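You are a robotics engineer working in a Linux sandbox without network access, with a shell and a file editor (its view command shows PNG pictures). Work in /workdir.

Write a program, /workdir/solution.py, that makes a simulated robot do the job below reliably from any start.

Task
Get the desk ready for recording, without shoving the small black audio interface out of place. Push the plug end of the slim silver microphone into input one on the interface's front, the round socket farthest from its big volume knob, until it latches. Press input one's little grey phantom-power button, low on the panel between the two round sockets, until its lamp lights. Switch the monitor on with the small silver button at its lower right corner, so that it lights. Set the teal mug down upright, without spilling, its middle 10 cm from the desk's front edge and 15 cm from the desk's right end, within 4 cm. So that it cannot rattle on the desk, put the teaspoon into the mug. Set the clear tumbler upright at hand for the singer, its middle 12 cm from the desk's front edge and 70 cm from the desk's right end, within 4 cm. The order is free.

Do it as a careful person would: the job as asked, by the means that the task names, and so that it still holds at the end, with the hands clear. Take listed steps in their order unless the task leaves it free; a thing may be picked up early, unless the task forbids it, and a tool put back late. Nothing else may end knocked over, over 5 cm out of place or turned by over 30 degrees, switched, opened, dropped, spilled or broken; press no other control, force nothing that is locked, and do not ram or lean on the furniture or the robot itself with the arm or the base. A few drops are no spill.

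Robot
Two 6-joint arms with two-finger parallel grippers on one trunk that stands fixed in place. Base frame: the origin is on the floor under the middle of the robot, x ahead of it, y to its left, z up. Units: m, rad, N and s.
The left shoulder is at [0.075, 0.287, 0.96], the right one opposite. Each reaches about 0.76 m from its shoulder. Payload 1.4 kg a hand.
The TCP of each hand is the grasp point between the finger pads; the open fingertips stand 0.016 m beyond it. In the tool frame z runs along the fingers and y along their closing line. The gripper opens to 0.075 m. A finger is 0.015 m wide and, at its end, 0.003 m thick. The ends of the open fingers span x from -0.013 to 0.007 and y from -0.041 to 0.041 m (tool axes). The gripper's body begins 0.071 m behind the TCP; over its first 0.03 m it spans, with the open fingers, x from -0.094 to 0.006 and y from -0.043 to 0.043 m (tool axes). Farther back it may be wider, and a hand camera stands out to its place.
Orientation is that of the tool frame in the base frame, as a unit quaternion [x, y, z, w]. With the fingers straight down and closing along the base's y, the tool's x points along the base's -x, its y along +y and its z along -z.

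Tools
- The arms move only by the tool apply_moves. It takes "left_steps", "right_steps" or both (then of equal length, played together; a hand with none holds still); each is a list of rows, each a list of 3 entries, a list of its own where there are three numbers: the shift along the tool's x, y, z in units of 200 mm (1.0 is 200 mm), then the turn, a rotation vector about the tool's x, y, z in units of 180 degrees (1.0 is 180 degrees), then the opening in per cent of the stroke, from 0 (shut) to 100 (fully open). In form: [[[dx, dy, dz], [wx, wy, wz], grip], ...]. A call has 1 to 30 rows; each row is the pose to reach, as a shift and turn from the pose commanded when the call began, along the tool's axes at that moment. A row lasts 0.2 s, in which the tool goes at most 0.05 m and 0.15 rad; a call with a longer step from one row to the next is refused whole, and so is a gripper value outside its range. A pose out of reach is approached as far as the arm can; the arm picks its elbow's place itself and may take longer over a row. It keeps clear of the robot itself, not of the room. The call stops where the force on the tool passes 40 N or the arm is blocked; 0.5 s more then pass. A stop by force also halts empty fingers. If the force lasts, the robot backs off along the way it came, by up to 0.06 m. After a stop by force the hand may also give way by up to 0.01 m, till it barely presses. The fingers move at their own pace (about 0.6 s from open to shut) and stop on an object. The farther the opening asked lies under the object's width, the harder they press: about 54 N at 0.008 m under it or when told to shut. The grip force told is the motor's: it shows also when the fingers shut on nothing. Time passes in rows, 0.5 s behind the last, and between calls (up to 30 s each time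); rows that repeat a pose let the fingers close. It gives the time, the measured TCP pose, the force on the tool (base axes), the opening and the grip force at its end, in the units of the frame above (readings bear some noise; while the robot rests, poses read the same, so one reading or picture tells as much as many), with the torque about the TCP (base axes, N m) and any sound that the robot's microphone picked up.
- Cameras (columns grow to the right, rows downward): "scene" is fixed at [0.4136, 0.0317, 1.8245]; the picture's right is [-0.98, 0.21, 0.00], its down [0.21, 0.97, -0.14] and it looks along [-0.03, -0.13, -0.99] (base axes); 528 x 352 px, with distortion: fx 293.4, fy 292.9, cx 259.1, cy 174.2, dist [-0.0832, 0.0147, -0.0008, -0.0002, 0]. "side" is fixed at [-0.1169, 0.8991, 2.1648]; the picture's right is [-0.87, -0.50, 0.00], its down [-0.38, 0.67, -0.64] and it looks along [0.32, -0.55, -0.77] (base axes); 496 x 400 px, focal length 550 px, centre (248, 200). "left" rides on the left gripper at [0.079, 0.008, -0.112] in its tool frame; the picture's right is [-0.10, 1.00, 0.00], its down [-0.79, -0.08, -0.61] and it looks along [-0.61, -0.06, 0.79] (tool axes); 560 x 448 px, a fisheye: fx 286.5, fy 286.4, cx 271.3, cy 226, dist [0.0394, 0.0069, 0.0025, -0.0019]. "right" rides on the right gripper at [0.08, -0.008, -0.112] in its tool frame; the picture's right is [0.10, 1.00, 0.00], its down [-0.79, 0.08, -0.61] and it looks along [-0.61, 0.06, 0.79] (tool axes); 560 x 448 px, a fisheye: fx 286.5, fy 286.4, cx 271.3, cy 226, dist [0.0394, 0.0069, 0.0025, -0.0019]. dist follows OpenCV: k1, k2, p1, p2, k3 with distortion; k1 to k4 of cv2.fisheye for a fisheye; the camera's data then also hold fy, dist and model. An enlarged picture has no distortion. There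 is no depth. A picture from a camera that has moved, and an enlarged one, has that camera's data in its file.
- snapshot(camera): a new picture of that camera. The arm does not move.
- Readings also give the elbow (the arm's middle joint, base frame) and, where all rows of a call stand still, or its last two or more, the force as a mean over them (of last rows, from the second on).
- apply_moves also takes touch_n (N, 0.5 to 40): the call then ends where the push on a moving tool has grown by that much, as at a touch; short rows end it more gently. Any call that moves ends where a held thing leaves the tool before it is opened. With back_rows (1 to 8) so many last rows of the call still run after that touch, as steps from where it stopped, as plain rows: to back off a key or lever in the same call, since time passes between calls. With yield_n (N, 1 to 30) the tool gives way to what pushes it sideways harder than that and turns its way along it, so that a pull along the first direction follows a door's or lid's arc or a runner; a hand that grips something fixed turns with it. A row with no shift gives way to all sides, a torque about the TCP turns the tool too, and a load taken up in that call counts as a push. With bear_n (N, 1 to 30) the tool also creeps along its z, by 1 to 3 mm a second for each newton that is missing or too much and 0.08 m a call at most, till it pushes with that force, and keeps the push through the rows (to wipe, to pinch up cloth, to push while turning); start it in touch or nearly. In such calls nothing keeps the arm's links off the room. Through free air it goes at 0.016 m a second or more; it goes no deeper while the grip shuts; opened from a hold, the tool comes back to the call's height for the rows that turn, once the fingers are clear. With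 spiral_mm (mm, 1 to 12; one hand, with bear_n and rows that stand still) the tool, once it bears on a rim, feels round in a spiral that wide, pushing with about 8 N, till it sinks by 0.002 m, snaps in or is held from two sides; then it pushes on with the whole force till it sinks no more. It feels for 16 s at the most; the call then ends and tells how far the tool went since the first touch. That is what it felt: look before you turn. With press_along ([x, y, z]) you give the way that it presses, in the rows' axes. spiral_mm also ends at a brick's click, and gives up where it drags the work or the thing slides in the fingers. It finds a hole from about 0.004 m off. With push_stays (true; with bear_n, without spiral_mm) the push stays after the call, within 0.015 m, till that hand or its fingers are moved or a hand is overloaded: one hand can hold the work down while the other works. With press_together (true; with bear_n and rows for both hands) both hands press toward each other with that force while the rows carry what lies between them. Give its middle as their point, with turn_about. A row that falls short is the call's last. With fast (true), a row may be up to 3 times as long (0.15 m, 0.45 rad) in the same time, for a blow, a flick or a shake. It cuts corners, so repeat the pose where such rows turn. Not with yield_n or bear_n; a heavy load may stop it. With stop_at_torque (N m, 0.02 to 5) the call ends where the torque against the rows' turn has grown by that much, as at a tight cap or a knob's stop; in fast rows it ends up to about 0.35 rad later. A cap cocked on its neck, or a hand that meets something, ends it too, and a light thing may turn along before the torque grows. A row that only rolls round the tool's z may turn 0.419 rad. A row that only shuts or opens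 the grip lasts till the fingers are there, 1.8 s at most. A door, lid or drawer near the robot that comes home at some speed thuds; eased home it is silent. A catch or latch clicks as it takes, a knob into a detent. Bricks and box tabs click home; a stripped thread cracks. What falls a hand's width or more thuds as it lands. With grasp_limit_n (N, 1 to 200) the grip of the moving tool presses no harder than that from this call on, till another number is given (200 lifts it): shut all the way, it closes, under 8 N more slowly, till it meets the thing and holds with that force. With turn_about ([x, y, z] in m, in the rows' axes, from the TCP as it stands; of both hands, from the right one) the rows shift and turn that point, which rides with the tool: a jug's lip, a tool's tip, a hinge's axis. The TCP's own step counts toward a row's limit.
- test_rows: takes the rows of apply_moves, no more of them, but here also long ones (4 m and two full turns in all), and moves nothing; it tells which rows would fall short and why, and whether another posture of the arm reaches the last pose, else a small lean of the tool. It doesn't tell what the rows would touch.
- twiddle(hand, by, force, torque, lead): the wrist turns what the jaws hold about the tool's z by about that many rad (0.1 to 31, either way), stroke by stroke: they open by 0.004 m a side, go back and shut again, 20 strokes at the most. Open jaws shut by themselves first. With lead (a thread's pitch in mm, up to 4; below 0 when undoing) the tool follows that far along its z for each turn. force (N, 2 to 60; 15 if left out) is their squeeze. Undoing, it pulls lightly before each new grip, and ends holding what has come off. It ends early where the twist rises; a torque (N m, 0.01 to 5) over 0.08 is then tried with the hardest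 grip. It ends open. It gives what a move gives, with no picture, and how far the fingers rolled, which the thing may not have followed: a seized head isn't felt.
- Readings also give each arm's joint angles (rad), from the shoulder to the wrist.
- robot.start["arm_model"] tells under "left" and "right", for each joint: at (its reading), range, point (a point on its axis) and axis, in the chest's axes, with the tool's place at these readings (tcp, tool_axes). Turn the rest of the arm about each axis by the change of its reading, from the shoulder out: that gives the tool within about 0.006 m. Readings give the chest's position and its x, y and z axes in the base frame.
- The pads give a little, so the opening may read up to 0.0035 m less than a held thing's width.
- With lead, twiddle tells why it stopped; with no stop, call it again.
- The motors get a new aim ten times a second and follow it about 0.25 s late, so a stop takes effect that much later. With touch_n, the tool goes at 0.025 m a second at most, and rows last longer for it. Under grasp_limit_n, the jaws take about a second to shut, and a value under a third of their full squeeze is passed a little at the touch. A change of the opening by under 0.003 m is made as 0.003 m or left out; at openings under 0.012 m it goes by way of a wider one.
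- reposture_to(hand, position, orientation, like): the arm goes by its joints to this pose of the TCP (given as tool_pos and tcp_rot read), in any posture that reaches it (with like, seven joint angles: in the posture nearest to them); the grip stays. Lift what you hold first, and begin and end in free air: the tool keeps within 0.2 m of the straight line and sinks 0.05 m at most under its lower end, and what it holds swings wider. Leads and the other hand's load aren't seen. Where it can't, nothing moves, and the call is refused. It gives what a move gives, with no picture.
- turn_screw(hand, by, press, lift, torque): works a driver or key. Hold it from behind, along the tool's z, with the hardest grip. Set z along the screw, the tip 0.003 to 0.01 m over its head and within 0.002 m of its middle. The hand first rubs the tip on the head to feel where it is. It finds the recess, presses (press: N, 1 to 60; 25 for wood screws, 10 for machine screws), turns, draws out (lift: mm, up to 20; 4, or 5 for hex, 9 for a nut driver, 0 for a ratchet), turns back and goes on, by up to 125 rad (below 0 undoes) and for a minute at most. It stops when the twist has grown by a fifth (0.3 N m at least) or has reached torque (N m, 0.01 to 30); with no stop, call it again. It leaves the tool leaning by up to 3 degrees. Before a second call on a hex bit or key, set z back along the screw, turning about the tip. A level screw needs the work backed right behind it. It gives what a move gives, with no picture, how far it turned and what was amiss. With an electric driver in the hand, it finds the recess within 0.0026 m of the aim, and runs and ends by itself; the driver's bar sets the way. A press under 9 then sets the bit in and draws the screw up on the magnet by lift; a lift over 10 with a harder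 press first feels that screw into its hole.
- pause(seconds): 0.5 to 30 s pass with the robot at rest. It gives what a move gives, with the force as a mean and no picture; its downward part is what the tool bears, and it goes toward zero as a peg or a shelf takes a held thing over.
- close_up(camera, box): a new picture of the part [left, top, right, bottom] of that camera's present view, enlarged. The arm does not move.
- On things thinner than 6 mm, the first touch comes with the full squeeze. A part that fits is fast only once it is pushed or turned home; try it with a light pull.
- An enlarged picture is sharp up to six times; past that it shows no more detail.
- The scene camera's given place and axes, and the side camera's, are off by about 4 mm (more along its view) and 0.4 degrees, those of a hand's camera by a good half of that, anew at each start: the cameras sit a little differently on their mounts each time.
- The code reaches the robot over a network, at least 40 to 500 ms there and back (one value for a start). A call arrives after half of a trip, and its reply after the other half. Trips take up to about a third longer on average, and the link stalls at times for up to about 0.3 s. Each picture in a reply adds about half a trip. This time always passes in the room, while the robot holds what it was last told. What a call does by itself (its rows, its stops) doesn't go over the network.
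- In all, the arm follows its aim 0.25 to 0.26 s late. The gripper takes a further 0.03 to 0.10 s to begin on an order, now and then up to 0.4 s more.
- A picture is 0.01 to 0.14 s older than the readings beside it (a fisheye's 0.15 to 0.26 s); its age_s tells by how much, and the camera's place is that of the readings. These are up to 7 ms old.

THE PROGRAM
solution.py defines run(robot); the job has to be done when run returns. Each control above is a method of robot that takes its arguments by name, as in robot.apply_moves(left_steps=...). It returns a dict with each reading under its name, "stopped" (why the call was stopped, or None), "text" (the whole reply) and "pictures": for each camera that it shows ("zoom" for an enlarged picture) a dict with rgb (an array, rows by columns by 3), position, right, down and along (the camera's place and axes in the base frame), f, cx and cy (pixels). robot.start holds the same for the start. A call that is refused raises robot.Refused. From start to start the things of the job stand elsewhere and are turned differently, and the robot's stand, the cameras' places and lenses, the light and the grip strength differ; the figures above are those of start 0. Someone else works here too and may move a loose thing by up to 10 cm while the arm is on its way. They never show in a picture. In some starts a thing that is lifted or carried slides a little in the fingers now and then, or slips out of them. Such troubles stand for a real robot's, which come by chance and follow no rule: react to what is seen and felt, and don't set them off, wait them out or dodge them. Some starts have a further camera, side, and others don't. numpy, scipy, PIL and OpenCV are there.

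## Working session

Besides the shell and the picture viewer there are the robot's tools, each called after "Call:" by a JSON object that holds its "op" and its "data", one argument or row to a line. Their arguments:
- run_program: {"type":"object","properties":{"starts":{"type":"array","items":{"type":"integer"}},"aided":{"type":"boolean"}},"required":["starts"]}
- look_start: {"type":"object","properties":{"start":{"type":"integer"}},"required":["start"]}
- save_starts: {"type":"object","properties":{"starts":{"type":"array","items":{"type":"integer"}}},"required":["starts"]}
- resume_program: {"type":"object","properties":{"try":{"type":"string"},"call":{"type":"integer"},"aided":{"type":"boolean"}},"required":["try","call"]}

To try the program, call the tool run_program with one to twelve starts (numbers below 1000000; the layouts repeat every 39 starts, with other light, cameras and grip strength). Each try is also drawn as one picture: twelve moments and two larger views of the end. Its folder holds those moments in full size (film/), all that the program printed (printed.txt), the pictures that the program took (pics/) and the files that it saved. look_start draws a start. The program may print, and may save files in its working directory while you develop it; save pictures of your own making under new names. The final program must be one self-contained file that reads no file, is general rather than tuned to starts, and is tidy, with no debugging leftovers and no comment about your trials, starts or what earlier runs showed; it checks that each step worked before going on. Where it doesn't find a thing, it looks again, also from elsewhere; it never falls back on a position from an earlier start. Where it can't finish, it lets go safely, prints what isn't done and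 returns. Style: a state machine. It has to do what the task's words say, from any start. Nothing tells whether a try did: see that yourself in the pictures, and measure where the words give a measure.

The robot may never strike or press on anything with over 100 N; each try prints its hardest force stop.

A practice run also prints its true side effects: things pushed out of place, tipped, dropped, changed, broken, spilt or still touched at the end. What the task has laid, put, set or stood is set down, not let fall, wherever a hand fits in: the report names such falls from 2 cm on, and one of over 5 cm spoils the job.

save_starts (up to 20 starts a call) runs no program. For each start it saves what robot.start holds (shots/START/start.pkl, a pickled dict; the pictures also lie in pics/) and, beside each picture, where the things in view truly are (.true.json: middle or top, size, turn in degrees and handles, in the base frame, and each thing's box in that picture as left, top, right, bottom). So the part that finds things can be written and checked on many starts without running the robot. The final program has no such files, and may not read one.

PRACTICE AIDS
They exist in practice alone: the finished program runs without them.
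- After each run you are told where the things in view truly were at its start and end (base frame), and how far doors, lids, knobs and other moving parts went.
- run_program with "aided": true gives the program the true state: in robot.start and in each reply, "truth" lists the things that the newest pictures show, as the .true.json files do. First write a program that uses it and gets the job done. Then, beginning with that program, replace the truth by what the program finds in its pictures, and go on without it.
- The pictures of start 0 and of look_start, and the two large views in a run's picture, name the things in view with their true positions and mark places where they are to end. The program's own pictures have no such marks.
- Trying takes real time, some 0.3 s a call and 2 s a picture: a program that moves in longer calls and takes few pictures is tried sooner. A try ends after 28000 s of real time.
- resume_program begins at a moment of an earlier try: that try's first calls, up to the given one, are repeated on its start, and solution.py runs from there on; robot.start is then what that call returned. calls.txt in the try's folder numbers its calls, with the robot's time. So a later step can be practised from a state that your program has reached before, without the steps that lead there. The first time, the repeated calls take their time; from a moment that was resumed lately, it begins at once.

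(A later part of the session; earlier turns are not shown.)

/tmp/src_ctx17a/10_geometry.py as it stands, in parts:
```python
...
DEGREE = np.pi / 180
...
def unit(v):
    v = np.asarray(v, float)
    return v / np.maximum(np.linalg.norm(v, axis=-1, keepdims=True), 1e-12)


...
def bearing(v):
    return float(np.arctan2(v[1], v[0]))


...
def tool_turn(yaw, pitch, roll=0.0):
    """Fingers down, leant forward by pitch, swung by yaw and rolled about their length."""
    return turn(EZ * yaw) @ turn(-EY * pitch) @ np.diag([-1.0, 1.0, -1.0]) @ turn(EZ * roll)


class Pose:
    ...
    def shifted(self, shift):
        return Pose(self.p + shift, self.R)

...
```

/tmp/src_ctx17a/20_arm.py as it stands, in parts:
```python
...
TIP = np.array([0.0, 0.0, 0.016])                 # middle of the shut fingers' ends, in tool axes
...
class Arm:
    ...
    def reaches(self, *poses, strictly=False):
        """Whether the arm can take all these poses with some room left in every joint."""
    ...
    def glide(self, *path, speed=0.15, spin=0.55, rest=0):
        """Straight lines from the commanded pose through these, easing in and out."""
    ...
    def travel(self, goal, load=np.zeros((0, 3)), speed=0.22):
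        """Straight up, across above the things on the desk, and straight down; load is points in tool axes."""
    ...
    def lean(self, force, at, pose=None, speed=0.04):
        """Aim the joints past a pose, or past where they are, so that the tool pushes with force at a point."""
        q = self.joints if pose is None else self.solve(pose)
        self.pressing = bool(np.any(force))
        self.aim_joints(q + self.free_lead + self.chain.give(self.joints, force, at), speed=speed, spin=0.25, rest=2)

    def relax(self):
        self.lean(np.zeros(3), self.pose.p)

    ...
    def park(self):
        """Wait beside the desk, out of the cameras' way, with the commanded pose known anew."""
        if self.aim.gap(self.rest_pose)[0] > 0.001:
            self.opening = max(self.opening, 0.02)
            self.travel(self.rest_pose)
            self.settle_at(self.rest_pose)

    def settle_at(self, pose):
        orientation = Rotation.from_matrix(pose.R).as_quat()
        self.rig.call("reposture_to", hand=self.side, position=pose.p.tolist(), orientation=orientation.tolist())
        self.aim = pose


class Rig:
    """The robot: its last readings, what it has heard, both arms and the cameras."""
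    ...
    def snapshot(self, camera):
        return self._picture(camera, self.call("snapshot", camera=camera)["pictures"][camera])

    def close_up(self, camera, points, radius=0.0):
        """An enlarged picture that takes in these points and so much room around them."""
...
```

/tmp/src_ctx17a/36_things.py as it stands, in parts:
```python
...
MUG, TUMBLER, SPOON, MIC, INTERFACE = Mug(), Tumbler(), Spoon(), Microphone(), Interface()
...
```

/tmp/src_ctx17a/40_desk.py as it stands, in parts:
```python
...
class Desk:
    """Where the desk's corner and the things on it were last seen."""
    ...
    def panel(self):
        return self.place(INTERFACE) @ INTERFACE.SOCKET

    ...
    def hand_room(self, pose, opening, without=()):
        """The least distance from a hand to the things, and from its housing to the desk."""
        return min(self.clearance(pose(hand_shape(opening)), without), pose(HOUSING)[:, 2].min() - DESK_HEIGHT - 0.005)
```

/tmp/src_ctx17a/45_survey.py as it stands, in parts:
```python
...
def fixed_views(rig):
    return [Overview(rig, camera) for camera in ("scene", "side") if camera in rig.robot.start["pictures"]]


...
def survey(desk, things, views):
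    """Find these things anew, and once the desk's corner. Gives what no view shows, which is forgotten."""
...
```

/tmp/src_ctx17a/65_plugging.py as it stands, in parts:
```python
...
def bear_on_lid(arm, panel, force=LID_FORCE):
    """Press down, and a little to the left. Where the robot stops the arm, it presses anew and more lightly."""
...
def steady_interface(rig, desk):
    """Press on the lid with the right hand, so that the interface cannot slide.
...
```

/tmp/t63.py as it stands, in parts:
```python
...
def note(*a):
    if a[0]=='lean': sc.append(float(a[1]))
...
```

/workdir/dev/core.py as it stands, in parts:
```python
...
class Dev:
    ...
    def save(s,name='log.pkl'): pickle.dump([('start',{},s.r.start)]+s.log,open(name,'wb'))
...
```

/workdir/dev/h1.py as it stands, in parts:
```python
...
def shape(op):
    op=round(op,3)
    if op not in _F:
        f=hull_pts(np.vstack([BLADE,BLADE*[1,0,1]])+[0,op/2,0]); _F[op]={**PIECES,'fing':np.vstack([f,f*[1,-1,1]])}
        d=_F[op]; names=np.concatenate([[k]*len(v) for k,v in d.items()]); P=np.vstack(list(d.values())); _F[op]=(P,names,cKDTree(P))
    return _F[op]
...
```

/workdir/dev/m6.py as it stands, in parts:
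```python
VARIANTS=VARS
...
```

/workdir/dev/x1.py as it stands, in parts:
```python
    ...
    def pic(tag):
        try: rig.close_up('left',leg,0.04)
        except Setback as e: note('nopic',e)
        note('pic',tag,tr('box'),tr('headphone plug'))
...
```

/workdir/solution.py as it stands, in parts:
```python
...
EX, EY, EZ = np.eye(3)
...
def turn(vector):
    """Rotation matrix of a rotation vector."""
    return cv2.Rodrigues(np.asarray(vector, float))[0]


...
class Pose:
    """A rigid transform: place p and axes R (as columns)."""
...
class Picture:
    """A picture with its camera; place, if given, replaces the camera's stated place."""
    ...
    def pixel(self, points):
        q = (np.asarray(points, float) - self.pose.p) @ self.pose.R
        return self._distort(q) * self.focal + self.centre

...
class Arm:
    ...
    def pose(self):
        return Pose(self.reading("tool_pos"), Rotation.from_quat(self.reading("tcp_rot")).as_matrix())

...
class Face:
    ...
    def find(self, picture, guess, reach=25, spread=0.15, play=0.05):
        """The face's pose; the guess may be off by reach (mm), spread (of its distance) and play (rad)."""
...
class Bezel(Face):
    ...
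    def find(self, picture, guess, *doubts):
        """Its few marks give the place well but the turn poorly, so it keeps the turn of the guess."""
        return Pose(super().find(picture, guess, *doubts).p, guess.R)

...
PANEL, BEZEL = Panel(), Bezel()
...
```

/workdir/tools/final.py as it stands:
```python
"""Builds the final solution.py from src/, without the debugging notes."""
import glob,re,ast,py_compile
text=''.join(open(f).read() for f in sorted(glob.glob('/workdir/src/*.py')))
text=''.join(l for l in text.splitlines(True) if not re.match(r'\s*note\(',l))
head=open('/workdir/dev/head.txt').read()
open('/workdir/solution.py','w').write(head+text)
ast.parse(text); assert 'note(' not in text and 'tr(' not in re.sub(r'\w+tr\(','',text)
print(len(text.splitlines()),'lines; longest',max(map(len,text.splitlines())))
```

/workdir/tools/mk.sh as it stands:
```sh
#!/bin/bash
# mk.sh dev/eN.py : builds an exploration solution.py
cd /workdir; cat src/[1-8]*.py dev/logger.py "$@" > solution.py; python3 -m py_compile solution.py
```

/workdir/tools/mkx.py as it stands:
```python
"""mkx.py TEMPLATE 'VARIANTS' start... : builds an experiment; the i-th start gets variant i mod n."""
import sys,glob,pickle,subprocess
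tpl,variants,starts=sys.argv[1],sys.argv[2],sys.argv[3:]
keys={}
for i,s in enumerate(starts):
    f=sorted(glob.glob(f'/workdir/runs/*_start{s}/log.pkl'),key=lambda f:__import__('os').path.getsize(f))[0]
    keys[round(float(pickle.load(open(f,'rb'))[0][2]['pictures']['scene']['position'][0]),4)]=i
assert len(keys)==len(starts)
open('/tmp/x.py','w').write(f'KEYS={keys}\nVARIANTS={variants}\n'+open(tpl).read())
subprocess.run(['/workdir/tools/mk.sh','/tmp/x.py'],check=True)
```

View /tmp/m1.png

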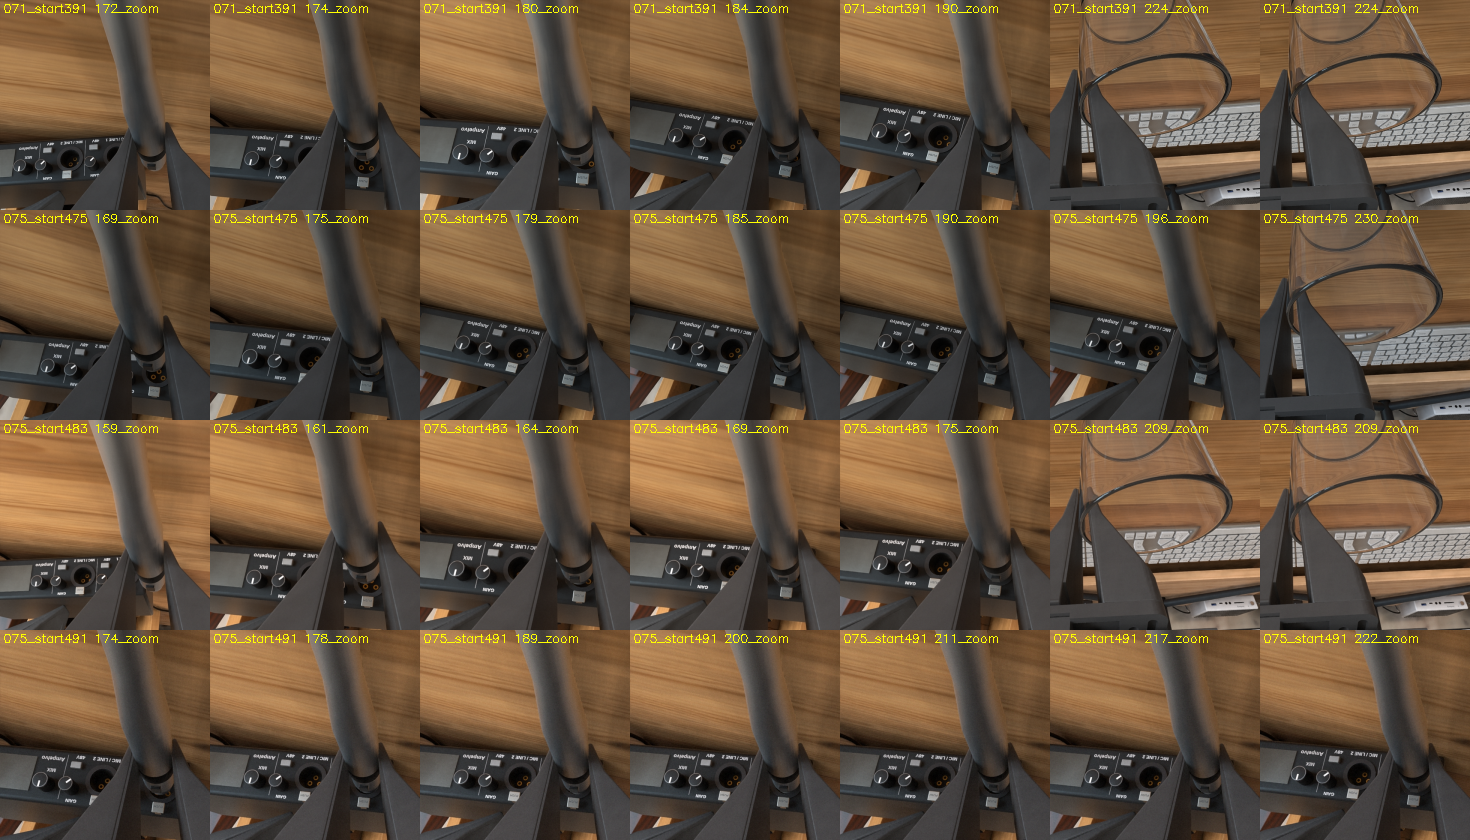

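```bash
cd /workdir && sed -n 1,200p src/30_faces.py | head -150; cat src/60_buttons.py
```

```text
# ---------------------------------------------------------------- flat faces with controls
# A face's axes: x to the right, y up, z out of it. Its marks are given in millimetres.

GRAIN = 5.0                                       # pixels a millimetre in a mark's stamp


def lattice(half_width, half_height, grain):
    """Millimetre coordinates of a patch's pixels, top row first."""
    x, y = (np.arange(-round(h * grain), round(h * grain) + 1) / grain for h in (half_width, half_height))
    return np.meshgrid(x, -y)


def flattened(picture, plane, half_width, half_height, grain, layer=None):
    """What the picture shows on a plane's x-y axes, and where it shows anything."""
    x, y = lattice(half_width, half_height, grain)
    pixels = picture.pixel(plane(np.stack([x, y, 0 * x], -1) / 1000))
    return picture.sample(pixels, layer), picture.holds(pixels)


def best_match(image, stamp):
    """Score of a stamp's best place in an image, and that place (right, up) from the middle."""
    scores = cv2.matchTemplate(image, stamp, cv2.TM_CCOEFF_NORMED)
    _, score, _, (col, row) = cv2.minMaxLoc(scores)
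    if not (0 < row < scores.shape[0] - 1 and 0 < col < scores.shape[1] - 1):
        return 0.0, np.zeros(2)
    across, down = scores[row, col - 1:col + 2], scores[row - 1:row + 2, col]
    fine = [0.5 * (s[0] - s[2]) / min(s[0] - 2 * s[1] + s[2], -1e-6) for s in (across, down)]
    return score, (np.array([col, row]) + fine - (np.array(scores.shape[::-1]) - 1) / 2) * [1, -1]


def lettering(text, width, height):
    ink = cv2.putText(np.zeros((90, 500), np.uint8), text, (10, 60), cv2.FONT_HERSHEY_SIMPLEX, 1.5, 255, 7)
    left, top, w, h = cv2.boundingRect(ink)
    x, y = lattice(width / 2 + 1, height / 2 + 1, GRAIN)
    cols, rows = left + (w - 1) * (0.5 + x / width), top + (h - 1) * (0.5 - y / height)
    soft = cv2.GaussianBlur(ink.astype(np.float32) / 255, (0, 0), 3.0)
    return cv2.remap(soft, cols.astype(np.float32), rows.astype(np.float32), cv2.INTER_LINEAR)


def drawn(half_width, half_height, shade, grain=GRAIN):
    """A stamp from a function of x and y."""
    shape = lattice(half_width, half_height, grain)[0].shape
    x, y = ((np.arange(3 * n) - (3 * n - 1) / 2) / (3 * grain) for n in shape[::-1])
    fine = cv2.GaussianBlur(shade(*np.meshgrid(x, -y)).astype(np.float32), (0, 0), 3.0)
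    return cv2.resize(fine, shape[::-1], interpolation=cv2.INTER_AREA)


def block(x, y, width, height):
    return (np.abs(x) < width / 2) & (np.abs(y) < height / 2)


class Face:
    """Finds a flat face by its marks. Subclasses give name, marks, enough (of them), middle, sketch and ink."""

    SKETCH_GRAIN = 1.5

    def roughly(self, picture, guess, reach, scales, spins):
        """Slide, spin and scale the face's sketch over the picture; the likeliest poses, best first."""
        grain, middle = self.SKETCH_GRAIN, np.array(self.middle) / 1000
        half = np.array(self.sketch.shape[::-1]) / 2 / grain + reach
        flat, seen = flattened(picture, guess.shifted(guess.R @ middle), *half, grain)
        ink = cv2.GaussianBlur(self.ink(flat).astype(np.float32) * seen, (0, 0), 1.2)
        ink += 4 * (np.indices(ink.shape).sum(0) % 2)          # keeps blank parts from matching anything
        centre, trials = (np.array(ink.shape[::-1]) - 1) / 2, []
        for spin, scale in product(spins, scales):
            warp = cv2.getRotationMatrix2D(tuple(centre), -spin / DEGREE, 1 / scale)
            warped = cv2.warpAffine(ink, warp, ink.shape[::-1], borderMode=cv2.BORDER_REFLECT)
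            score, place = best_match(warped, self.sketch)
            trials.append((score, spin, scale, *place))
        for _, spin, scale, right, up in sorted(trials, reverse=True)[:6]:
            R = guess.R @ turn(EZ * spin)
            apparent = guess(middle) + R @ [right, up, 0] * scale / grain / 1000
            yield Pose(picture.pose.p + (apparent - picture.pose.p) / scale - R @ middle, R)

    def sightings(self, picture, pose, reach):
        """The marks that the picture shows near where they should be, with their pixels."""
        grey = np.sqrt(picture.rgb.min(2).astype(np.float32))
        found = {}
        for name, (place, stamp) in self.marks.items():
            plane = Pose(pose(np.array(place) / 1000), pose.R)
            half = (np.array(stamp.shape[::-1]) - 1) / 2 / GRAIN + reach
            patch, seen = flattened(picture, plane, *half, GRAIN, grey)
            score, offset = best_match(patch, stamp)
            if score > 0.62 and seen.mean() > 0.9 and patch.std() > 0.4:
                found[name] = picture.pixel(plane(np.r_[offset / GRAIN / 1000, 0]))
        return found

    def exactly(self, picture, pose, axes, play):
        """Refine a pose that is good to a few millimetres; None if the marks do not bear it out."""
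        for reach in (4.0, 2.0, 1.2):
            found = self.sightings(picture, pose, reach)
            if len(found) < self.enough:
                return None
            places = np.array([self.marks[name][0] for name in found]) / 1000
            pixels = np.array(list(found.values()))
            per_mm = picture.focal[0] / np.linalg.norm(pose.p - picture.pose.p) / 1000

            def misses(change):
                moved = pose.nudged(change)
                off = (picture.pixel(moved(places)) - pixels) / max(0.1 * per_mm, 0.3)
                return np.r_[(off / (1 + off ** 2) ** 0.25).ravel(), turn_of(moved.R @ axes.T) / play]

            change = least_squares(misses, np.zeros(6), x_scale=[1e-3] * 3 + [0.02] * 3).x
            good = np.linalg.norm(misses(change)[:-3].reshape(-1, 2), axis=1) < 2
            pose = pose.nudged(change)
        return pose if good.sum() >= self.enough and np.ptp(places[good, 0]) > 0.03 else None

    def find(self, picture, guess, reach=25, spread=0.15, play=0.05):
        """The face's pose; the guess may be off by reach (mm), spread (of its distance) and play (rad)."""
        scales = np.exp(np.linspace(-spread, spread, 2 * int(np.ceil(spread / 0.07)) + 1))
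        steps = round((0.1 + 1.4 * play) / (3 * DEGREE))
        for rough in self.roughly(picture, guess, reach, scales, np.arange(-steps, steps + 1) * 3 * DEGREE):
            pose = self.exactly(picture, rough, guess.R, play)
            if pose is not None:
                return pose
        raise OutOfSight(self)


class Panel(Face):
    """The interface's front. The origin is the middle of socket one."""

    name = "the interface's panel"
    middle, extent, enough = (40, 0, 0), 0.055, 4
    button = np.array([0.0210, -0.0093, 0.0024])

    def __init__(self):
        self.marks = {"maker": ((83.78, -13.73, 0), lettering("Ampelvo", 18.0, 4.0)),
                      "mix": ((82.83, -4.28, 0), lettering("MIX", 6.6, 2.6))}
        for number, a in ((1, 0.0), (2, 43.0)):
            self.marks.update({
                f"mic {number}": ((a - 7.44, -16.32, 0), lettering("MIC", 7.1, 2.7)),
                f"line {number}": ((a + 4.86, -16.35, 0), lettering(f"LINE {number}", 11.2, 2.7)),
                f"volts {number}": ((a + 19.72, -16.39, 0), lettering("48V", 6.7, 2.7)),
                f"gain {number}": ((a + 19.83, 17.03, 0), lettering("GAIN", 8.0, 2.6)),
                f"button {number}": ((a + 21.04, -9.33, 2.4), drawn(5.5, 4, lambda x, y: block(x, y, 8, 5))),
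                f"tab {number}": ((a + 0.08, 16.28, 5.7), drawn(6, 5, lambda x, y: block(x, y, 8.6, 7))),
                f"socket {number}": ((a, 3.0, 1.1), drawn(10, 7, lambda x, y: np.hypot(x, y + 3) > 8.8))})
        self.sketch = drawn(60, 21, self.print_at, self.SKETCH_GRAIN)

    def print_at(self, x, y):
        flat = [(place, np.array(stamp.shape[::-1]) / GRAIN - 2.5) for place, stamp in self.marks.values()
                if place[2] == 0 or place[2] == 1000 * self.button[2]]
        return sum(block(x + self.middle[0] - place[0], y - place[1], *size) for place, size in flat)

    @staticmethod
    def ink(flat):
        return cv2.morphologyEx(flat.min(2), cv2.MORPH_TOPHAT, np.ones((11, 11), np.uint8))



# ---------------------------------------------------------------- buttons

PHANTOM_OPENING = 0.055
BUTTON_GIVE = 0.0004                              # m for each newton


class Fingering:
    """How a hand meets a face's button.

    tip is the point that touches, in tool axes; standoff the least gap at which the hand is clear of the
    face's other controls and can still see it; force the first push (N); skid how far the finger is aimed
    to the right for each newton, against its drift.
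    """

    def __init__(self, face, R, tip, standoff, force, skid=0.0):
        self.face, self.R, self.tip = face, R, np.asarray(tip, float)
        self.standoff, self.force, self.skid = standoff, force, skid

    def at(self, pose, gap):
        """The tool's pose with that point so far before the button of a face at a pose."""
        return Pose(pose(self.face.button + gap * EZ) - self.R @ self.tip, self.R)


def look_at_face(rig, arm, face, pose, reach=25, spread=0.15, play=0.05):
    picture = rig.close_up(arm.side, pose(np.array(face.middle) / 1000), face.extent + reach / 2000)
    return face.find(picture, pose, reach, spread, play), picture


def stroke(arm, fingering, pose, forces, gap=0.0):
    """Push with these forces, a row each, and hold the last; a gap left before the button closes on the way."""
    button, inward, aims = pose(fingering.face.button), -pose.R[:, 2], []
    for force in forces:
        q = arm.solve(fingering.at(pose, gap * (1 - force / forces[-1]) - BUTTON_GIVE * force))
        aim = arm.within_range(q + arm.free_lead + arm.chain.give(q, force * inward, button))
        aims.append(aim.shifted(force * fingering.skid * pose.R[:, 0]))
    arm.pressing = True
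    arm.play(aims + aims[-1:] * 2)
    note("press", force, (pose.inverse()(arm.pose(fingering.tip)) - fingering.face.button) * 1e3, tr("box"))


def press(rig, arm, fingering, pose):
    """Line the finger up before a button by sight, press it till it clicks and draw straight back.

    A button that is struck may bounce and switch twice, so the push grows slowly and in small stages.
    """
    face, tip, standoff = fingering.face, fingering.tip, fingering.standoff
    arm.step_to(fingering.at(pose, standoff + 0.012))
    pose = look_at_face(rig, arm, face, pose, 12, 0.07)[0]
    inward = -pose.R[:, 2]
    arm.line_up(fingering.at(pose, standoff), inward, tip, 0.002)
    pose = look_at_face(rig, arm, face, pose, 10, 0.07)[0]
    note("gap", (pose.inverse()(arm.pose(tip)) - face.button) * 1e3)
    if np.linalg.norm(arm.miss(fingering.at(pose, standoff), tip, inward)) > 0.001:
        arm.line_up(fingering.at(pose, standoff), inward, tip, 0.001)
    try:
        arm.lean(np.zeros(3), arm.pose(tip), fingering.at(pose, 0.001), speed=0.02)
        if "click" not in rig.heard:
            stroke(arm, fingering, pose, np.linspace(0, fingering.force, 9)[1:], 0.001)
        for force in fingering.force + np.arange(0.5, 2.6, 0.5):
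            if "click" not in rig.heard:
                stroke(arm, fingering, pose, (force - 0.25, force))
    finally:
        arm.draw_back(fingering.at(pose, standoff + 0.015), brisk=True)
        note("out", (pose.inverse()(arm.pose(tip)) - face.button) * 1e3)


def plan_phantom(desk, arm):
    """A fingering, a pose to look from, and one to come from that keeps clear of the hand on the lid; or None.

    The open hand lies on its side and presses with its lower finger, which passes under the gain knob.
    Where the robot's body is in the way, it points more steeply until it is near the panel.
    """
    panel, tip = desk.panel(), [0.0015, PHANTOM_OPENING / 2 - 0.0003, TIP[2]]
    for strictly, dip, pitch, swing in product((True, False), (0, 8, 14), (70, 65), (-14, -20, -26, -8)):
        yaw = bearing(-panel.R[:, 2]) + swing * DEGREE
        turns = (tool_turn(yaw, (pitch - less) * DEGREE, -90 * DEGREE) for less in (0, dip))
        fingering, coming = (Fingering(PANEL, R, tip, 0.013, force=1.4, skid=0.0005) for R in turns)
        near = [fingering.at(panel, 0.0), fingering.at(panel, 0.035)]
        far = [coming.at(panel, 0.045).shifted(0.01 * EZ),
               coming.at(panel, 0.04).shifted(0.03 * EZ - 0.06 * panel.R[:, 0])]
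        if arm.reaches(*near, strictly=strictly) and arm.reaches(*far, strictly=True) and all(
                desk.clearance(pose(hand_shape(PHANTOM_OPENING)), (INTERFACE,)) > 0.008 for pose in near + far):
            note("phantom", dip, pitch, swing)
            return fingering, *far
    return None


def press_phantom(rig, desk, plan):
    arm, (fingering, lookout, gate) = rig.left, plan
    arm.opening = PHANTOM_OPENING
    arm.travel(gate)
    try:
        arm.follow([lookout], speed=0.08, rest=2)
        panel, _ = look_twice(arm, lambda: look_at_face(rig, arm, PANEL, desk.panel(), 35, 0.2, 0.15),
                              elsewhere=lookout.toward(gate, 0.5))
        press(rig, arm, fingering, panel)
        note("pic", rig.close_up(arm.side, panel([0.04, 0, 0]), 0.07), tr("box"))
    finally:
        arm.glide(gate, speed=0.08)


def find_bezel(rig, desk, arm):
    """Look along the back of the desk for the monitor's lower right corner."""
    for along, height in ((0.6, 0.15), (0.6, 0.25), (0.8, 0.15), (0.4, 0.15)):
        wall = desk.corner @ Pose([0.45, along, height], turn(EZ * BEZEL.curl) @ np.c_[-EY, EZ, -EX])
        lookout = desk.corner @ Pose([0.24, along, height + 0.08], tool_turn(0, 55 * DEGREE))
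        if arm.reaches(lookout):
            arm.travel(lookout)
            with suppress(Setback):
                picture = rig.close_up(arm.side, wall([[-0.15, -0.08, 0], [0.15, 0.08, 0]]))
                return BEZEL.find(picture, wall, 130, 0.3, 0.08)
    raise OutOfSight(BEZEL)


def monitor_fingering(desk, arm, bezel):
    """The shut fingers point at the button nearly level, so that the camera under them can see it."""
    turns = (tool_turn(bearing(-bezel.R[:, 2]), pitch * DEGREE) for pitch in (84, 90))
    tilted, level = (Fingering(BEZEL, R, TIP, 0.028, force=2.4) for R in turns)
    fingering = tilted if arm.reaches(tilted.at(bezel, -0.02)) else level
    if min(desk.hand_room(fingering.at(bezel, gap), 0.0) for gap in (0.0, 0.065)) < 0.008:
        raise Setback(f"something is in the way of {BEZEL.name}")
    return fingering


def switch_monitor_on(rig, desk):
    """Press the monitor's button unless its lamp is lit. Gives whether the lamp is lit then."""
    arm = rig.left
    arm.opening = 0.0
    bezel = find_bezel(rig, desk, arm)
    note("bezel", (bezel.p - desk.corner.p) * 1e3)
    fingering = monitor_fingering(desk, arm, bezel)
    arm.follow([fingering.at(bezel, 0.065)], speed=0.12, rest=2)
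    try:
        bezel, picture = look_twice(arm, lambda: look_at_face(rig, arm, BEZEL, bezel, 35, 0.2))
        note("bezel", (bezel.p - desk.corner.p) * 1e3)
        for _ in range(3):
            if BEZEL.lit(picture, bezel):
                break
            rig.heard = ""
            with arm.stretched():
                press(rig, arm, fingering, bezel)
            arm.step_to(fingering.at(bezel, 0.065))
            bezel, picture = look_at_face(rig, arm, BEZEL, bezel)
    finally:
        arm.glide(arm.aim.shifted(0.07 * bezel.R[:, 2] + 0.03 * EZ))
    return BEZEL.lit(picture, bezel)
```

```bash
cd /workdir && cat src/80_job.py src/90_run.py
```

```text
# ---------------------------------------------------------------- the job

MOST_TRIES = 8                                    # at any one part of the job
MOST_SETBACKS = 30
MISHAPS = (Setback, ArithmeticError, LookupError, ValueError, cv2.error)        # an unusable picture can raise any


class Job:
    """The state machine. Each state is a method that gives the next state; a Setback leads to recover."""

    def __init__(self, robot):
        self.rig, self.desk = Rig(robot), Desk()
        self.tries = Counter()
        self.missing = []
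        self.phantom_on = self.monitor_on = False

    def run(self):
        state, setbacks = self.prepare, 0
        while state is not None:
            note("==", state.__name__)
            try:
                state = state()
            except MISHAPS as setback:
                if isinstance(setback, NoWay) and self.rig.leeway < MOST_LEEWAY:
                    self.rig.leeway += LEEWAY_STEP
                    continue
                if isinstance(setback, OutOfSight):
                    self.desk.places.pop(setback.thing, None)
                print(f"{state.__name__}: {setback}")
                note("SETBACK", setback)
                setbacks += 1
                state = self.recover if setbacks < MOST_SETBACKS else self.finish

    def parts(self):
        """The parts of the job that are not done: the state that does each, and what is wanting."""
        desk = self.desk
        return [(state, wanting) for state, done, wanting in (
            (self.put_spoon_in_mug, desk.spoon_in_mug(), "the teaspoon is not in the mug"),
            (self.set_mug, desk.at_goal(MUG), "the mug is not in its place"),
            (self.switch_phantom_on, self.phantom_on, "phantom power is not switched on"),
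            (self.plug_in, desk.plugged(), "the microphone is not plugged in"),
            (self.set_tumbler, desk.at_goal(TUMBLER), "the tumbler is not in its place"),
            (self.switch_monitor_on, self.monitor_on, "the monitor is not switched on")) if not done]

    def clear_away(self):
        """Take both hands off the desk. Where one is in the other's way, it gets a second turn."""
        for arm in self.rig.arms.values():
            with suppress(Setback):
                if arm.pressing:
                    arm.relax()
                    arm.glide(arm.aim.shifted(0.04 * EZ), speed=0.06)
        with suppress(Setback):
            self.rig.left.park()
        for arm in (self.rig.right, self.rig.left):
            arm.park()

    def survey_by_hand(self, things):
        if things and self.tries[self.search] < MOST_TRIES:
            self.tries[self.search] += 1
            self.clear_away()
            survey(self.desk, things, hand_views(self.rig))

    def make_room(self, possible, why):
        found = plan_making_room(self.rig, self.desk, possible)
        if found is None:
            raise NoWay(why)
        self.clear_away()
        move_vessel(self.rig, self.desk, *found)

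    def microphone_ready(self):
        return slot_is_up(self.desk) and ready_to_plug(self.desk, self.rig.left, self.desk.place(MIC))

    # The states that look and decide.

    def prepare(self):
        for arm in self.rig.arms.values():
            arm.settle_at(arm.pose)
        for arm in self.rig.arms.values():
            arm.park()
            calibrate(self.rig, arm)
        return self.look

    def look(self):
        """With the hands out of the way, find the interface and everything that is still loose."""
        desk = self.desk
        self.clear_away()
        realign(self.rig, desk)
        things = [INTERFACE, MUG, TUMBLER] + [SPOON] * (not desk.spoon_in_mug()) + [MIC] * (not desk.plugged())
        self.missing = survey(desk, things, fixed_views(self.rig))
        if desk.spoon_in_mug():
            if MUG in self.missing or flat_distance(desk.place(SPOON).p, desk.place(MUG).p) > 0.04:
                self.missing.append(SPOON)
        return self.search if self.missing else self.choose

    def look_past_hand(self):
        """Find the microphone anew while the right hand stays on the interface's lid."""
        self.rig.left.park()
        realign(self.rig, self.desk)
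        return self.look if survey(self.desk, [MIC, TUMBLER], fixed_views(self.rig)) else self.choose

    def search(self):
        """Look with the hands' cameras for what the fixed ones do not show."""
        rig, desk = self.rig, self.desk
        self.survey_by_hand([thing for thing in self.missing if thing is not SPOON])
        if SPOON in self.missing and not (MUG in desk.places and look_into_mug(rig, desk)):
            self.survey_by_hand([SPOON])
        self.clear_away()
        if desk.corner is None:
            raise Setback("the desk's edges are not in sight")
        return self.choose

    def choose(self):
        for state, _ in self.parts():
            if self.tries[state] < MOST_TRIES:
                if self.rig.right.pressing and state not in (self.switch_phantom_on, self.plug_in):
                    return self.look
                self.tries[state] += 1
                return state
        return self.finish

    def recover(self):
        for arm in self.rig.arms.values():
            if arm.holds:
                let_go(arm)
        self.tries[self.recover] += self.rig.right.pressing
        steadied = self.rig.right.pressing and not self.desk.plugged() and self.tries[self.recover] % 4
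        return self.look_past_hand if steadied else self.look

    # The states that do the parts of the job.

    def put_spoon_in_mug(self):
        rig, desk = self.rig, self.desk
        plan = plan_dipping(rig, desk)
        if plan:
            dip_spoon(rig, desk, plan)
            return self.check_spoon
        plan = not dipping_grip(desk, rig.right, desk.place(SPOON)) and plan_turning(rig, desk)
        if plan:
            turn_spoon(rig, desk, plan)
        else:
            self.make_room(lambda then: plan_dipping(rig, then) or plan_turning(rig, then),
                           "the hands cannot get at the teaspoon")
        return self.look

    def check_spoon(self):
        if not look_into_mug(self.rig, self.desk):
            raise Setback("the teaspoon is not seen in the mug")
        return self.look

    def set_vessel(self, vessel):
        rig, desk = self.rig, self.desk
        plan = plan_move(rig, desk, vessel, desk.goal(vessel))
        if plan:
            move_vessel(rig, desk, vessel, plan)
        else:
            self.make_room(lambda then: plan_move(rig, then, vessel, desk.goal(vessel)),
                           f"there is no way to take {vessel.name} to its place")

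    def set_mug(self):
        self.set_vessel(MUG)
        return self.check_spoon if self.desk.spoon_in_mug() else self.look

    def set_tumbler(self):
        self.set_vessel(TUMBLER)
        return self.look

    def fetch_microphone(self):
        """Bring the microphone to where the left hand can take it straight to the socket."""
        rig, desk = self.rig, self.desk
        plan = plan_shifting(rig, desk)
        if plan is None:
            self.make_room(lambda then: plan_shifting(rig, then) or (
                slot_is_up(desk) and ready_to_plug(then, rig.left, then.place(MIC))),
                           "the hands cannot get at the microphone")
            return self.look
        if plan[0] is rig.right:
            self.clear_away()
        shift_microphone(rig, desk, plan)
        return self.look_past_hand if rig.right.pressing else self.look

    def switch_phantom_on(self):
        """Press the button while the microphone is not yet in the hand's way. Each click switches it over."""
        rig, desk = self.rig, self.desk
        if self.tries[self.switch_phantom_on] < 4 and not desk.plugged() and not self.microphone_ready():
            return self.fetch_microphone
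        plan = plan_phantom(desk, rig.left)
        if plan is None:
            self.make_room(lambda then: plan_phantom(then, rig.left), "the hand cannot get at the phantom-power button")
            return self.look
        if not rig.right.pressing:
            steady_interface(rig, desk)
        rig.heard = ""
        try:
            press_phantom(rig, desk, plan)
        finally:
            self.phantom_on = rig.heard.count("click") % 2 == 1
        return self.choose

    def plug_in(self):
        if not self.microphone_ready():
            return self.fetch_microphone
        if not self.rig.right.pressing:
            steady_interface(self.rig, self.desk)
        plug_microphone(self.rig, self.desk)
        return self.look

    def switch_monitor_on(self):
        self.monitor_on = switch_monitor_on(self.rig, self.desk)
        return self.look

    def finish(self):
        for arm in self.rig.arms.values():
            with suppress(*MISHAPS):
                if arm.holds:
                    let_go(arm)
        with suppress(*MISHAPS):
            self.clear_away()
        wanting = [text for _, text in self.parts()]
        print("Not done: " + "; ".join(wanting) + "." if wanting else "The desk is ready for recording.")
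        return None


def run(robot):
    Job(robot).run()
```

```bash
cd /workdir && cat > /tmp/t83.py <<'E'
import glob,json,numpy as np,sys,os,re
src=open('/workdir/solution.py').read(); exec(src)
from PIL import Image
for d,ns in (('071_start391','140 172 174 180 184 190'),('075_start475','167 169 175 179 185 190 196'),('075_start483','159 161 164 169 175'),('075_start491','166 168 174 178 184 189 195 200 206 211 217 222')):
    out=[]; pose=None
    for n in ns.split()[::-1]:
        f=f'/workdir/runs/{d}/pics/{n}_zoom'
        if not os.path.exists(f+'.json'): continue
        j=json.load(open(f+'.json')); j['rgb']=np.array(Image.open(f+'.png').convert('RGB')); pic=Picture(j)
        gs=[pose] if pose is not None else []
        for dx in (0.19,0.2,0.21):
          for dy in (-0.03,0,0.03):
            gs.append(Pose(pic.pose.p*[1,1,0]+[dx,dy,0.755],turn(EZ*0.09)@np.c_[-EY,EZ,-EX]@turn(EZ*0.05)))
        for g in gs:
            try: pose=PANEL.find(pic,g,30,0.15,0.15); out.append('%s:%.1f(%.0f,%.0f,%.0f)'%(n,np.degrees(np.arcsin(pose.R[2,0])),*pose.p*1e3)); break
            except Exception as e: pass
    print(d,' '.join(out[::-1]))
E
python3 /tmp/t83.py
```

```text
071_start391 172:9.4(469,-52,760) 174:9.5(470,-52,761) 180:9.4(472,-48,761) 184:3.5(474,-46,760) 190:3.4(473,-46,760)
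075_start475 167:8.3(470,0,758) 169:8.4(471,2,758) 175:8.2(471,3,758) 179:2.5(473,1,757) 185:2.5(473,2,757) 190:2.5(473,2,757) 196:2.0(473,-40,760)
075_start483 159:7.6(523,15,754) 161:7.7(524,17,755) 164:7.6(525,18,755) 169:7.6(526,19,755) 175:7.1(526,20,755)
075_start491 166:7.0(533,20,760) 168:7.5(531,18,760) 174:7.1(532,20,759) 178:7.0(534,20,759) 184:7.0(534,20,760) 189:7.0(534,20,760) 195:7.0(534,19,759) 200:6.9(534,19,760) 206:6.9(534,18,760) 211:6.8(535,18,760) 217:7.0(535,18,760) 222:6.8(534,17,760)
```

```bash
cd /workdir && cat > /tmp/t84.py <<'E'
import glob,json,numpy as np,sys,os,re,pickle,cv2
exec(open('/workdir/solution.py').read())
from PIL import Image
tiles=[]
for d in ('076_start0','076_start11','076_start5'):
    fs=sorted(glob.glob(f'/workdir/runs/{d}/pics/*_zoom.png'))[4:]
    row=[]
    for f in (fs[0],fs[1],fs[len(fs)//2],fs[-2],fs[-1]):
        j=json.load(open(f[:-4]+'.json')); j['rgb']=np.array(Image.open(f).convert('RGB')); pic=Picture(j)
        im=np.clip((j['rgb']/255.)**0.7*255,0,255).astype(np.uint8).copy()
        c=pic.pose.p+pic.pose.R[:,2]*0.22
        for off in (-0.02,0,0.02):
            a,b=pic.pixel(np.array([c+[0,off,-0.03],c+[0,off,0.03]]))
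            cv2.line(im,tuple(map(int,a)),tuple(map(int,b)),(0,255,0),1)
        h,w=im.shape[:2]
        row.append(cv2.resize(im[h//5:h*4//5,w//6:w*5//6][::-1,::-1],(300,270)))
    tiles.append(np.hstack(row))
Image.fromarray(np.vstack(tiles)).save('/tmp/a.png')
E
python3 /tmp/t84.py
```

```text
(no output)
```

View /tmp/a.png

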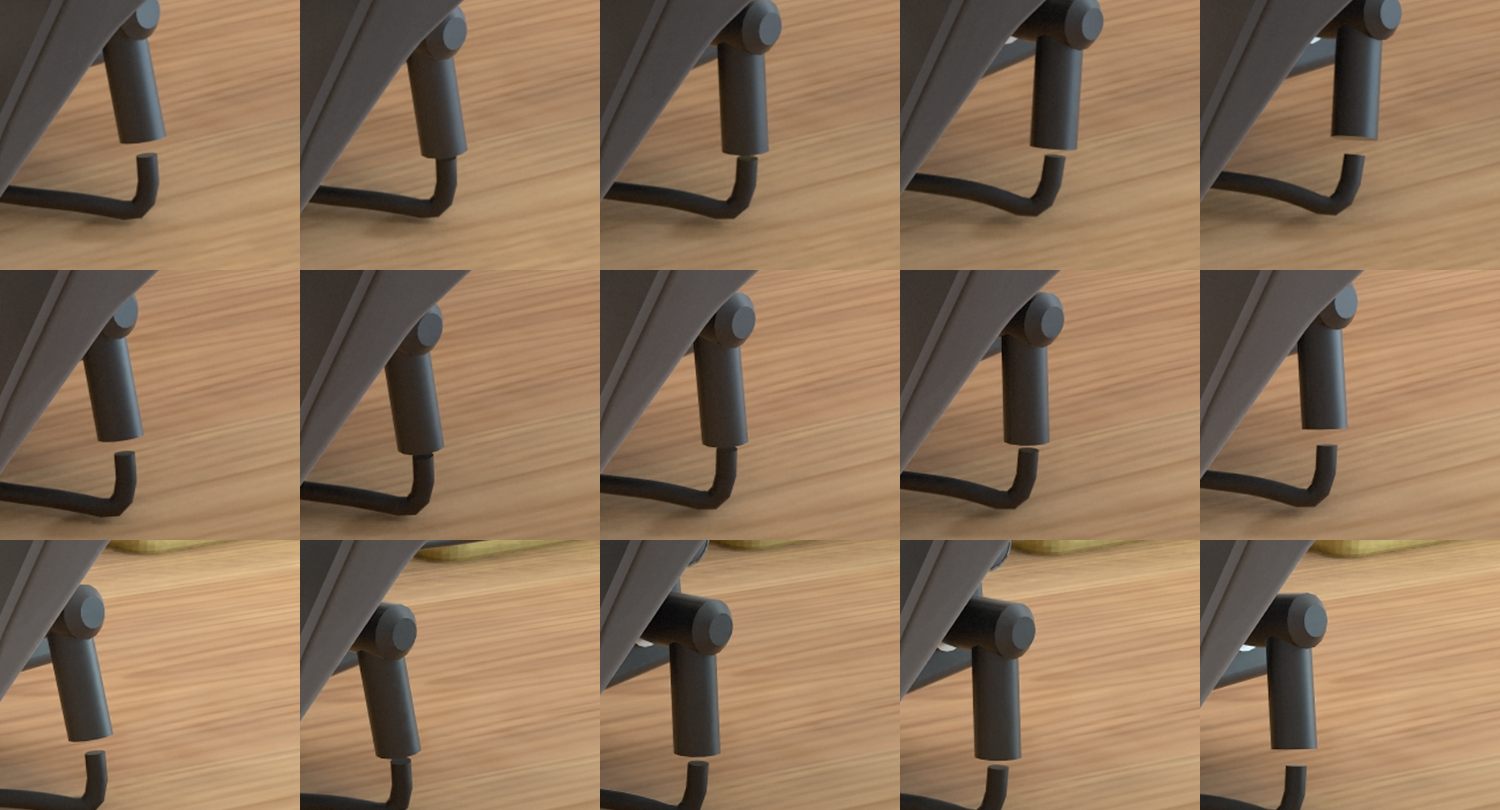

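```bash
cd /workdir && cat > /tmp/t85.py <<'E'
import pickle,glob,sys
for d in sorted(glob.glob('/workdir/runs/06[2-9]*/log.pkl')+glob.glob('/workdir/runs/07*/log.pkl')):
    L=pickle.load(open(d,'rb')); out=[]; cur=None
    for n,k,r in L:
        by=r.get('by',[])
        if 'press' in by:
            w='M' if 'switch_monitor_on' in by or (cur and cur[0]=='M') else 'P' if 'press_phantom' in by or cur is None else cur[0]
            if cur is None: cur=[w,0,0,'']; out.append(cur)
            if 'switch_monitor_on' in by: cur[0]='M'
            c=str(r.get('heard','')).count('click'); cur[1]+=c
            if c: cur[3]+=('s' if 'stroke' in by else 'd' if 'draw_back' in by else 'l')*c
            if 'stroke' in by: cur[2]+=1
        else: cur=None
    if out: print(d.split('/')[-2],' '.join('%s:%d(%d%s)'%tuple(o) for o in out),end=' | ')
E
python3 /tmp/t85.py
```

```text
062_start235 P:1(1s) M:1(1s) | 062_start236 P:1(1s) M:1(1s) | 062_start237 P:2(1ss) P:2(1ss) P:1(1s) M:1(1s) | 062_start238 P:1(1s) M:1(1s) | 062_start239 P:2(1ss) P:1(1s) M:1(1s) | 062_start245 P:1(1s) M:1(2s) | 062_start252 P:1(1s) M:1(1s) | 062_start253 P:1(1s) M:1(1s) | 062_start256 P:2(1ss) P:2(1ss) P:1(1s) M:1(1s) | 062_start267 P:1(1s) M:3(1sss) | 062_start268 P:1(1s) M:2(1ss) M:1(1s) | 062_start271 P:1(1s) M:1(1s) | 068_start312 P:1(1s) M:1(1s) | 068_start318 P:1(1s) M:1(1s) | 068_start319 P:1(1s) M:1(1s) | 068_start320 P:1(1s) M:1(1s) | 068_start321 P:1(1s) M:1(1s) | 068_start322 P:1(1s) M:1(1s) | 068_start324 P:1(1s) M:1(1s) | 068_start325 P:1(1s) M:1(1s) | 068_start326 P:1(2s) M:1(1s) | 068_start327 P:2(1ss) P:1(1s) M:1(1s) | 068_start328 P:1(1s) M:1(1s) | 068_start329 P:1(1s) M:1(1s) | 069_start332 P:1(1s) M:1(1s) | 069_start333 P:1(1s) M:1(1s) | 069_start335 P:1(1s) M:1(0l) | 069_start336 P:1(1s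) M:1(1s) | 069_start337 P:1(1s) M:1(1s) | 069_start338 P:1(1s) M:1(1s) | 069_start339 P:1(1s) M:1(0l) | 069_start340 P:1(1s) M:1(1s) | 069_start341 P:1(1s) M:1(1s) | 069_start342 P:1(1s) M:1(1s) | 069_start343 P:2(1ss) P:1(1s) M:1(1s) | 069_start344 P:1(1s) M:1(0l) | 074_start438 P:1(1s) M:1(1s) | 074_start439 P:1(1s) M:1(1s) | 074_start440 P:1(1s) M:1(1s) | 074_start443 P:1(1s) M:1(1s) | 074_start445 P:1(1s) M:1(1s) | 074_start448 P:1(1s) M:1(2s) | 074_start451 P:1(1s) M:1(1s) | 074_start453 P:1(1s) M:1(1s) | 074_start456 P:2(1ss) P:1(1s) M:1(1s) | 074_start459 P:1(1s) M:1(2s) | 074_start462 P:1(1s) M:1(3s) | 074_start463 P:1(1s) M:1(1s) | 
```

```bash
cd /workdir
cat > dev/x2.py <<'E'
def main(robot):
    rig=Rig(robot); desk=Desk()
    for a in rig.arms.values(): a.settle_at(a.pose)
    for a in rig.arms.values(): a.park()
    survey(desk,(INTERFACE,MUG,TUMBLER,SPOON,MIC),fixed_views(rig)); arm,left,panel=rig.right,rig.left,desk.panel()
    k=KEYS[round(robot.start['pictures']['scene']['position'][0],4)]; tx,ty,fx,fy=VARIANTS[k%len(VARIANTS)]
    yaw=bearing(-panel.R[:,2]); B=lambda: np.array(robot.T['audio interface']['centre'])*1e3; B0=B()
    note('start',tr('box'),tr('headphone plug'))
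    view=next((p for p in (Pose(np.r_[panel([a,0,d])[:2],z],tool_turn(yaw+sw,pitch*DEGREE)) for z in (0.772,0.785) for pitch in (58,50) for a,sw in ((0.06,-0.3),(0.02,-0.5),(0.12,0)) for d in (0.05,0.035)) if left.reaches(p,p.shifted([0.0,0.0,0.04]),strictly=True) and desk.hand_room(p,0.075)>0.01),None)
    def pic(tag):
        if view:
            try: rig.close_up('left',np.r_[panel([0.13,0,-0.02])[:2],0.738],0.05)
            except Setback as e: note('nopic',e)
        rig.snapshot('scene'); note('pic',tag,B()-B0,tr('box'),tr('headphone plug'))
    if view: left.opening=0.075; left.travel(view)
    pic('free')
    steady_interface(rig,desk); pic('held')
    def drag(f):
        try: arm.lean(-11*EZ+np.r_[f,0],arm.pose(TIP),speed=0.06)
        except Setback as e: note('SB',e); bear_on_lid(arm,panel,8)
    for f in (2,3,4,5,6,7,8,9,10):
        drag(f*np.array([fx,fy])); note('drag',f,B()-B0)
        if B()[2]<756: break
    drag(np.zeros(2)); pic('dragged'); f=5
    for _ in range(16):
        e=np.array([tx,ty])-(B()-B0)[:2]
        if np.linalg.norm(e)<2.3: break
        b=B(); drag(f*unit(e)); note('drag',f,B()-B0)
        f+=1 if np.linalg.norm(B()-b)<1.5 else -0.5
    drag(np.zeros(2)); arm.relax(); arm.glide(arm.aim.shifted(0.04*EZ),speed=0.06); arm.park(); pic('off')
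    note('RESULT',(tx,ty),B()-B0,tr('box'),tr('headphone plug'))
E
ls -d runs/*_start{0,1,2,3,5,6,7,9,10,11,13,14,16,17,18}/log.pkl | sed 's/.*start//; s/\/.*//' | sort -nu | tr '\n' ' '
python3 - <<'E'
import pickle,glob,os
seen={}
for f in glob.glob('/workdir/shots/*/start.pkl'):
    s=int(f.split('/')[-2])
    if s>38: continue
    import json
    t=json.load(open(glob.glob(f'/workdir/shots/{s}/pics/*scene*.true.json')[0]))
    t=t if isinstance(t,list) else t.get('things',t)
    try: T={x['name']:x for x in t}
    except Exception: print(t); break
    b=T['audio interface']['centre']
    seen[s]=(b[0],[ (n[:3],round((T[n]['centre'][0]-b[0])*100),round((T[n]['centre'][1]-b[1])*100)) for n in ('mug','tumbler') if n in T])
for s in sorted(seen): print(s,seen[s])
E
```

```text
0 1 2 3 5 6 7 9 10 11 13 14 16 17 18 0 (0.555, [('mug', -16, -28), ('tum', -11, 36)])
1 (0.559, [('mug', -6, -21), ('tum', -11, 42)])
2 (0.605, [('mug', -5, -31), ('tum', -7, 28)])
3 (0.555, [('mug', -7, -20), ('tum', -14, 38)])
4 (0.555, [('mug', -13, -18), ('tum', -7, 31)])
5 (0.559, [('mug', -14, -21), ('tum', -3, 20)])
6 (0.605, [('mug', -12, -30), ('tum', -12, 34)])
7 (0.559, [('mug', -5, -23), ('tum', -14, 37)])
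8 (0.555, [('mug', -11, -19), ('tum', -14, 43)])
9 (0.505, [('mug', -5, -18), ('tum', -12, 39)])
10 (0.505, [('mug', -18, -27), ('tum', -8, 20)])
11 (0.655, [('mug', -23, -26), ('tum', -13, 43)])
12 (0.605, [('mug', -16, -24), ('tum', -12, 46)])
13 (0.555, [('mug', -14, -30), ('tum', -6, 42)])
14 (0.505, [('mug', -8, -20), ('tum', -7, 41)])
15 (0.605, [('mug', -14, -31), ('tum', -10, 38)])
16 (0.555, [('mug', -10, -24), ('tum', -6, 29)])
17 (0.605, [('mug', -15, -30), ('tum', -5, 48)])
18 (0.605, [('mug', -17, -29), ('tum', -8, 34)])
19 (0.655, [('mug', -18, -26), ('tum', -6, 31)])
20 (0.509, [('mug', -11, -18), ('tum', -8, 44)])
21 (0.505, [('mug', -5, -21), ('tum', -11, 34)])
22 (0.605, [('mug', -11, -27), ('tum', -14, 40)])
23 (0.605, [('mug', -7, -21), ('tum', -8, 24)])
24 (0.605, [('mug', -9, -24), ('tum', -15, 38)])
25 (0.605, [('mug', -18, -17), ('tum', -7, 21)])
26 (0.605, [('mug', -16, -27), ('tum', -5, 46)])
27 (0.555, [('mug', -14, -27), ('tum', -10, 45)])
28 (0.609, [('mug', -10, -25), ('tum', -6, 35)])
29 (0.559, [('mug', -9, -24), ('tum', -9, 38)])
30 (0.555, [('mug', -11, -19), ('tum', -13, 33)])
31 (0.559, [('mug', -8, -16), ('tum', -13, 43)])
32 (0.505, [('mug', -12, -25), ('tum', -12, 40)])
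33 (0.555, [('mug', -13, -18), ('tum', -11, 46)])
34 (0.609, [('mug', -10, -26), ('tum', -8, 32)])
35 (0.505, [('mug', -9, -30), ('tum', -10, 46)])
36 (0.559, [('mug', -10, -28), ('tum', -2, 19)])
37 (0.555, [('mug', -7, -29), ('tum', -6, 42)])
38 (0.605, [('mug', -7, -26), ('tum', -7, 45)])
```

```bash
cd /workdir && python3 tools/mkx.py dev/x2.py "[(0,0,1,0),(-7,5,0,1),(0,10,0,1),(0,-10,0,-1),(10,0,1,0),(-13,0,-1,0),(0,-18,0,-1),(18,0,1,0),(-7,-5,-1,0),(5,5,0.7,0.7)]" 0 2 6 11 13 16 17 18 27 28
```

```text
(no output)
```

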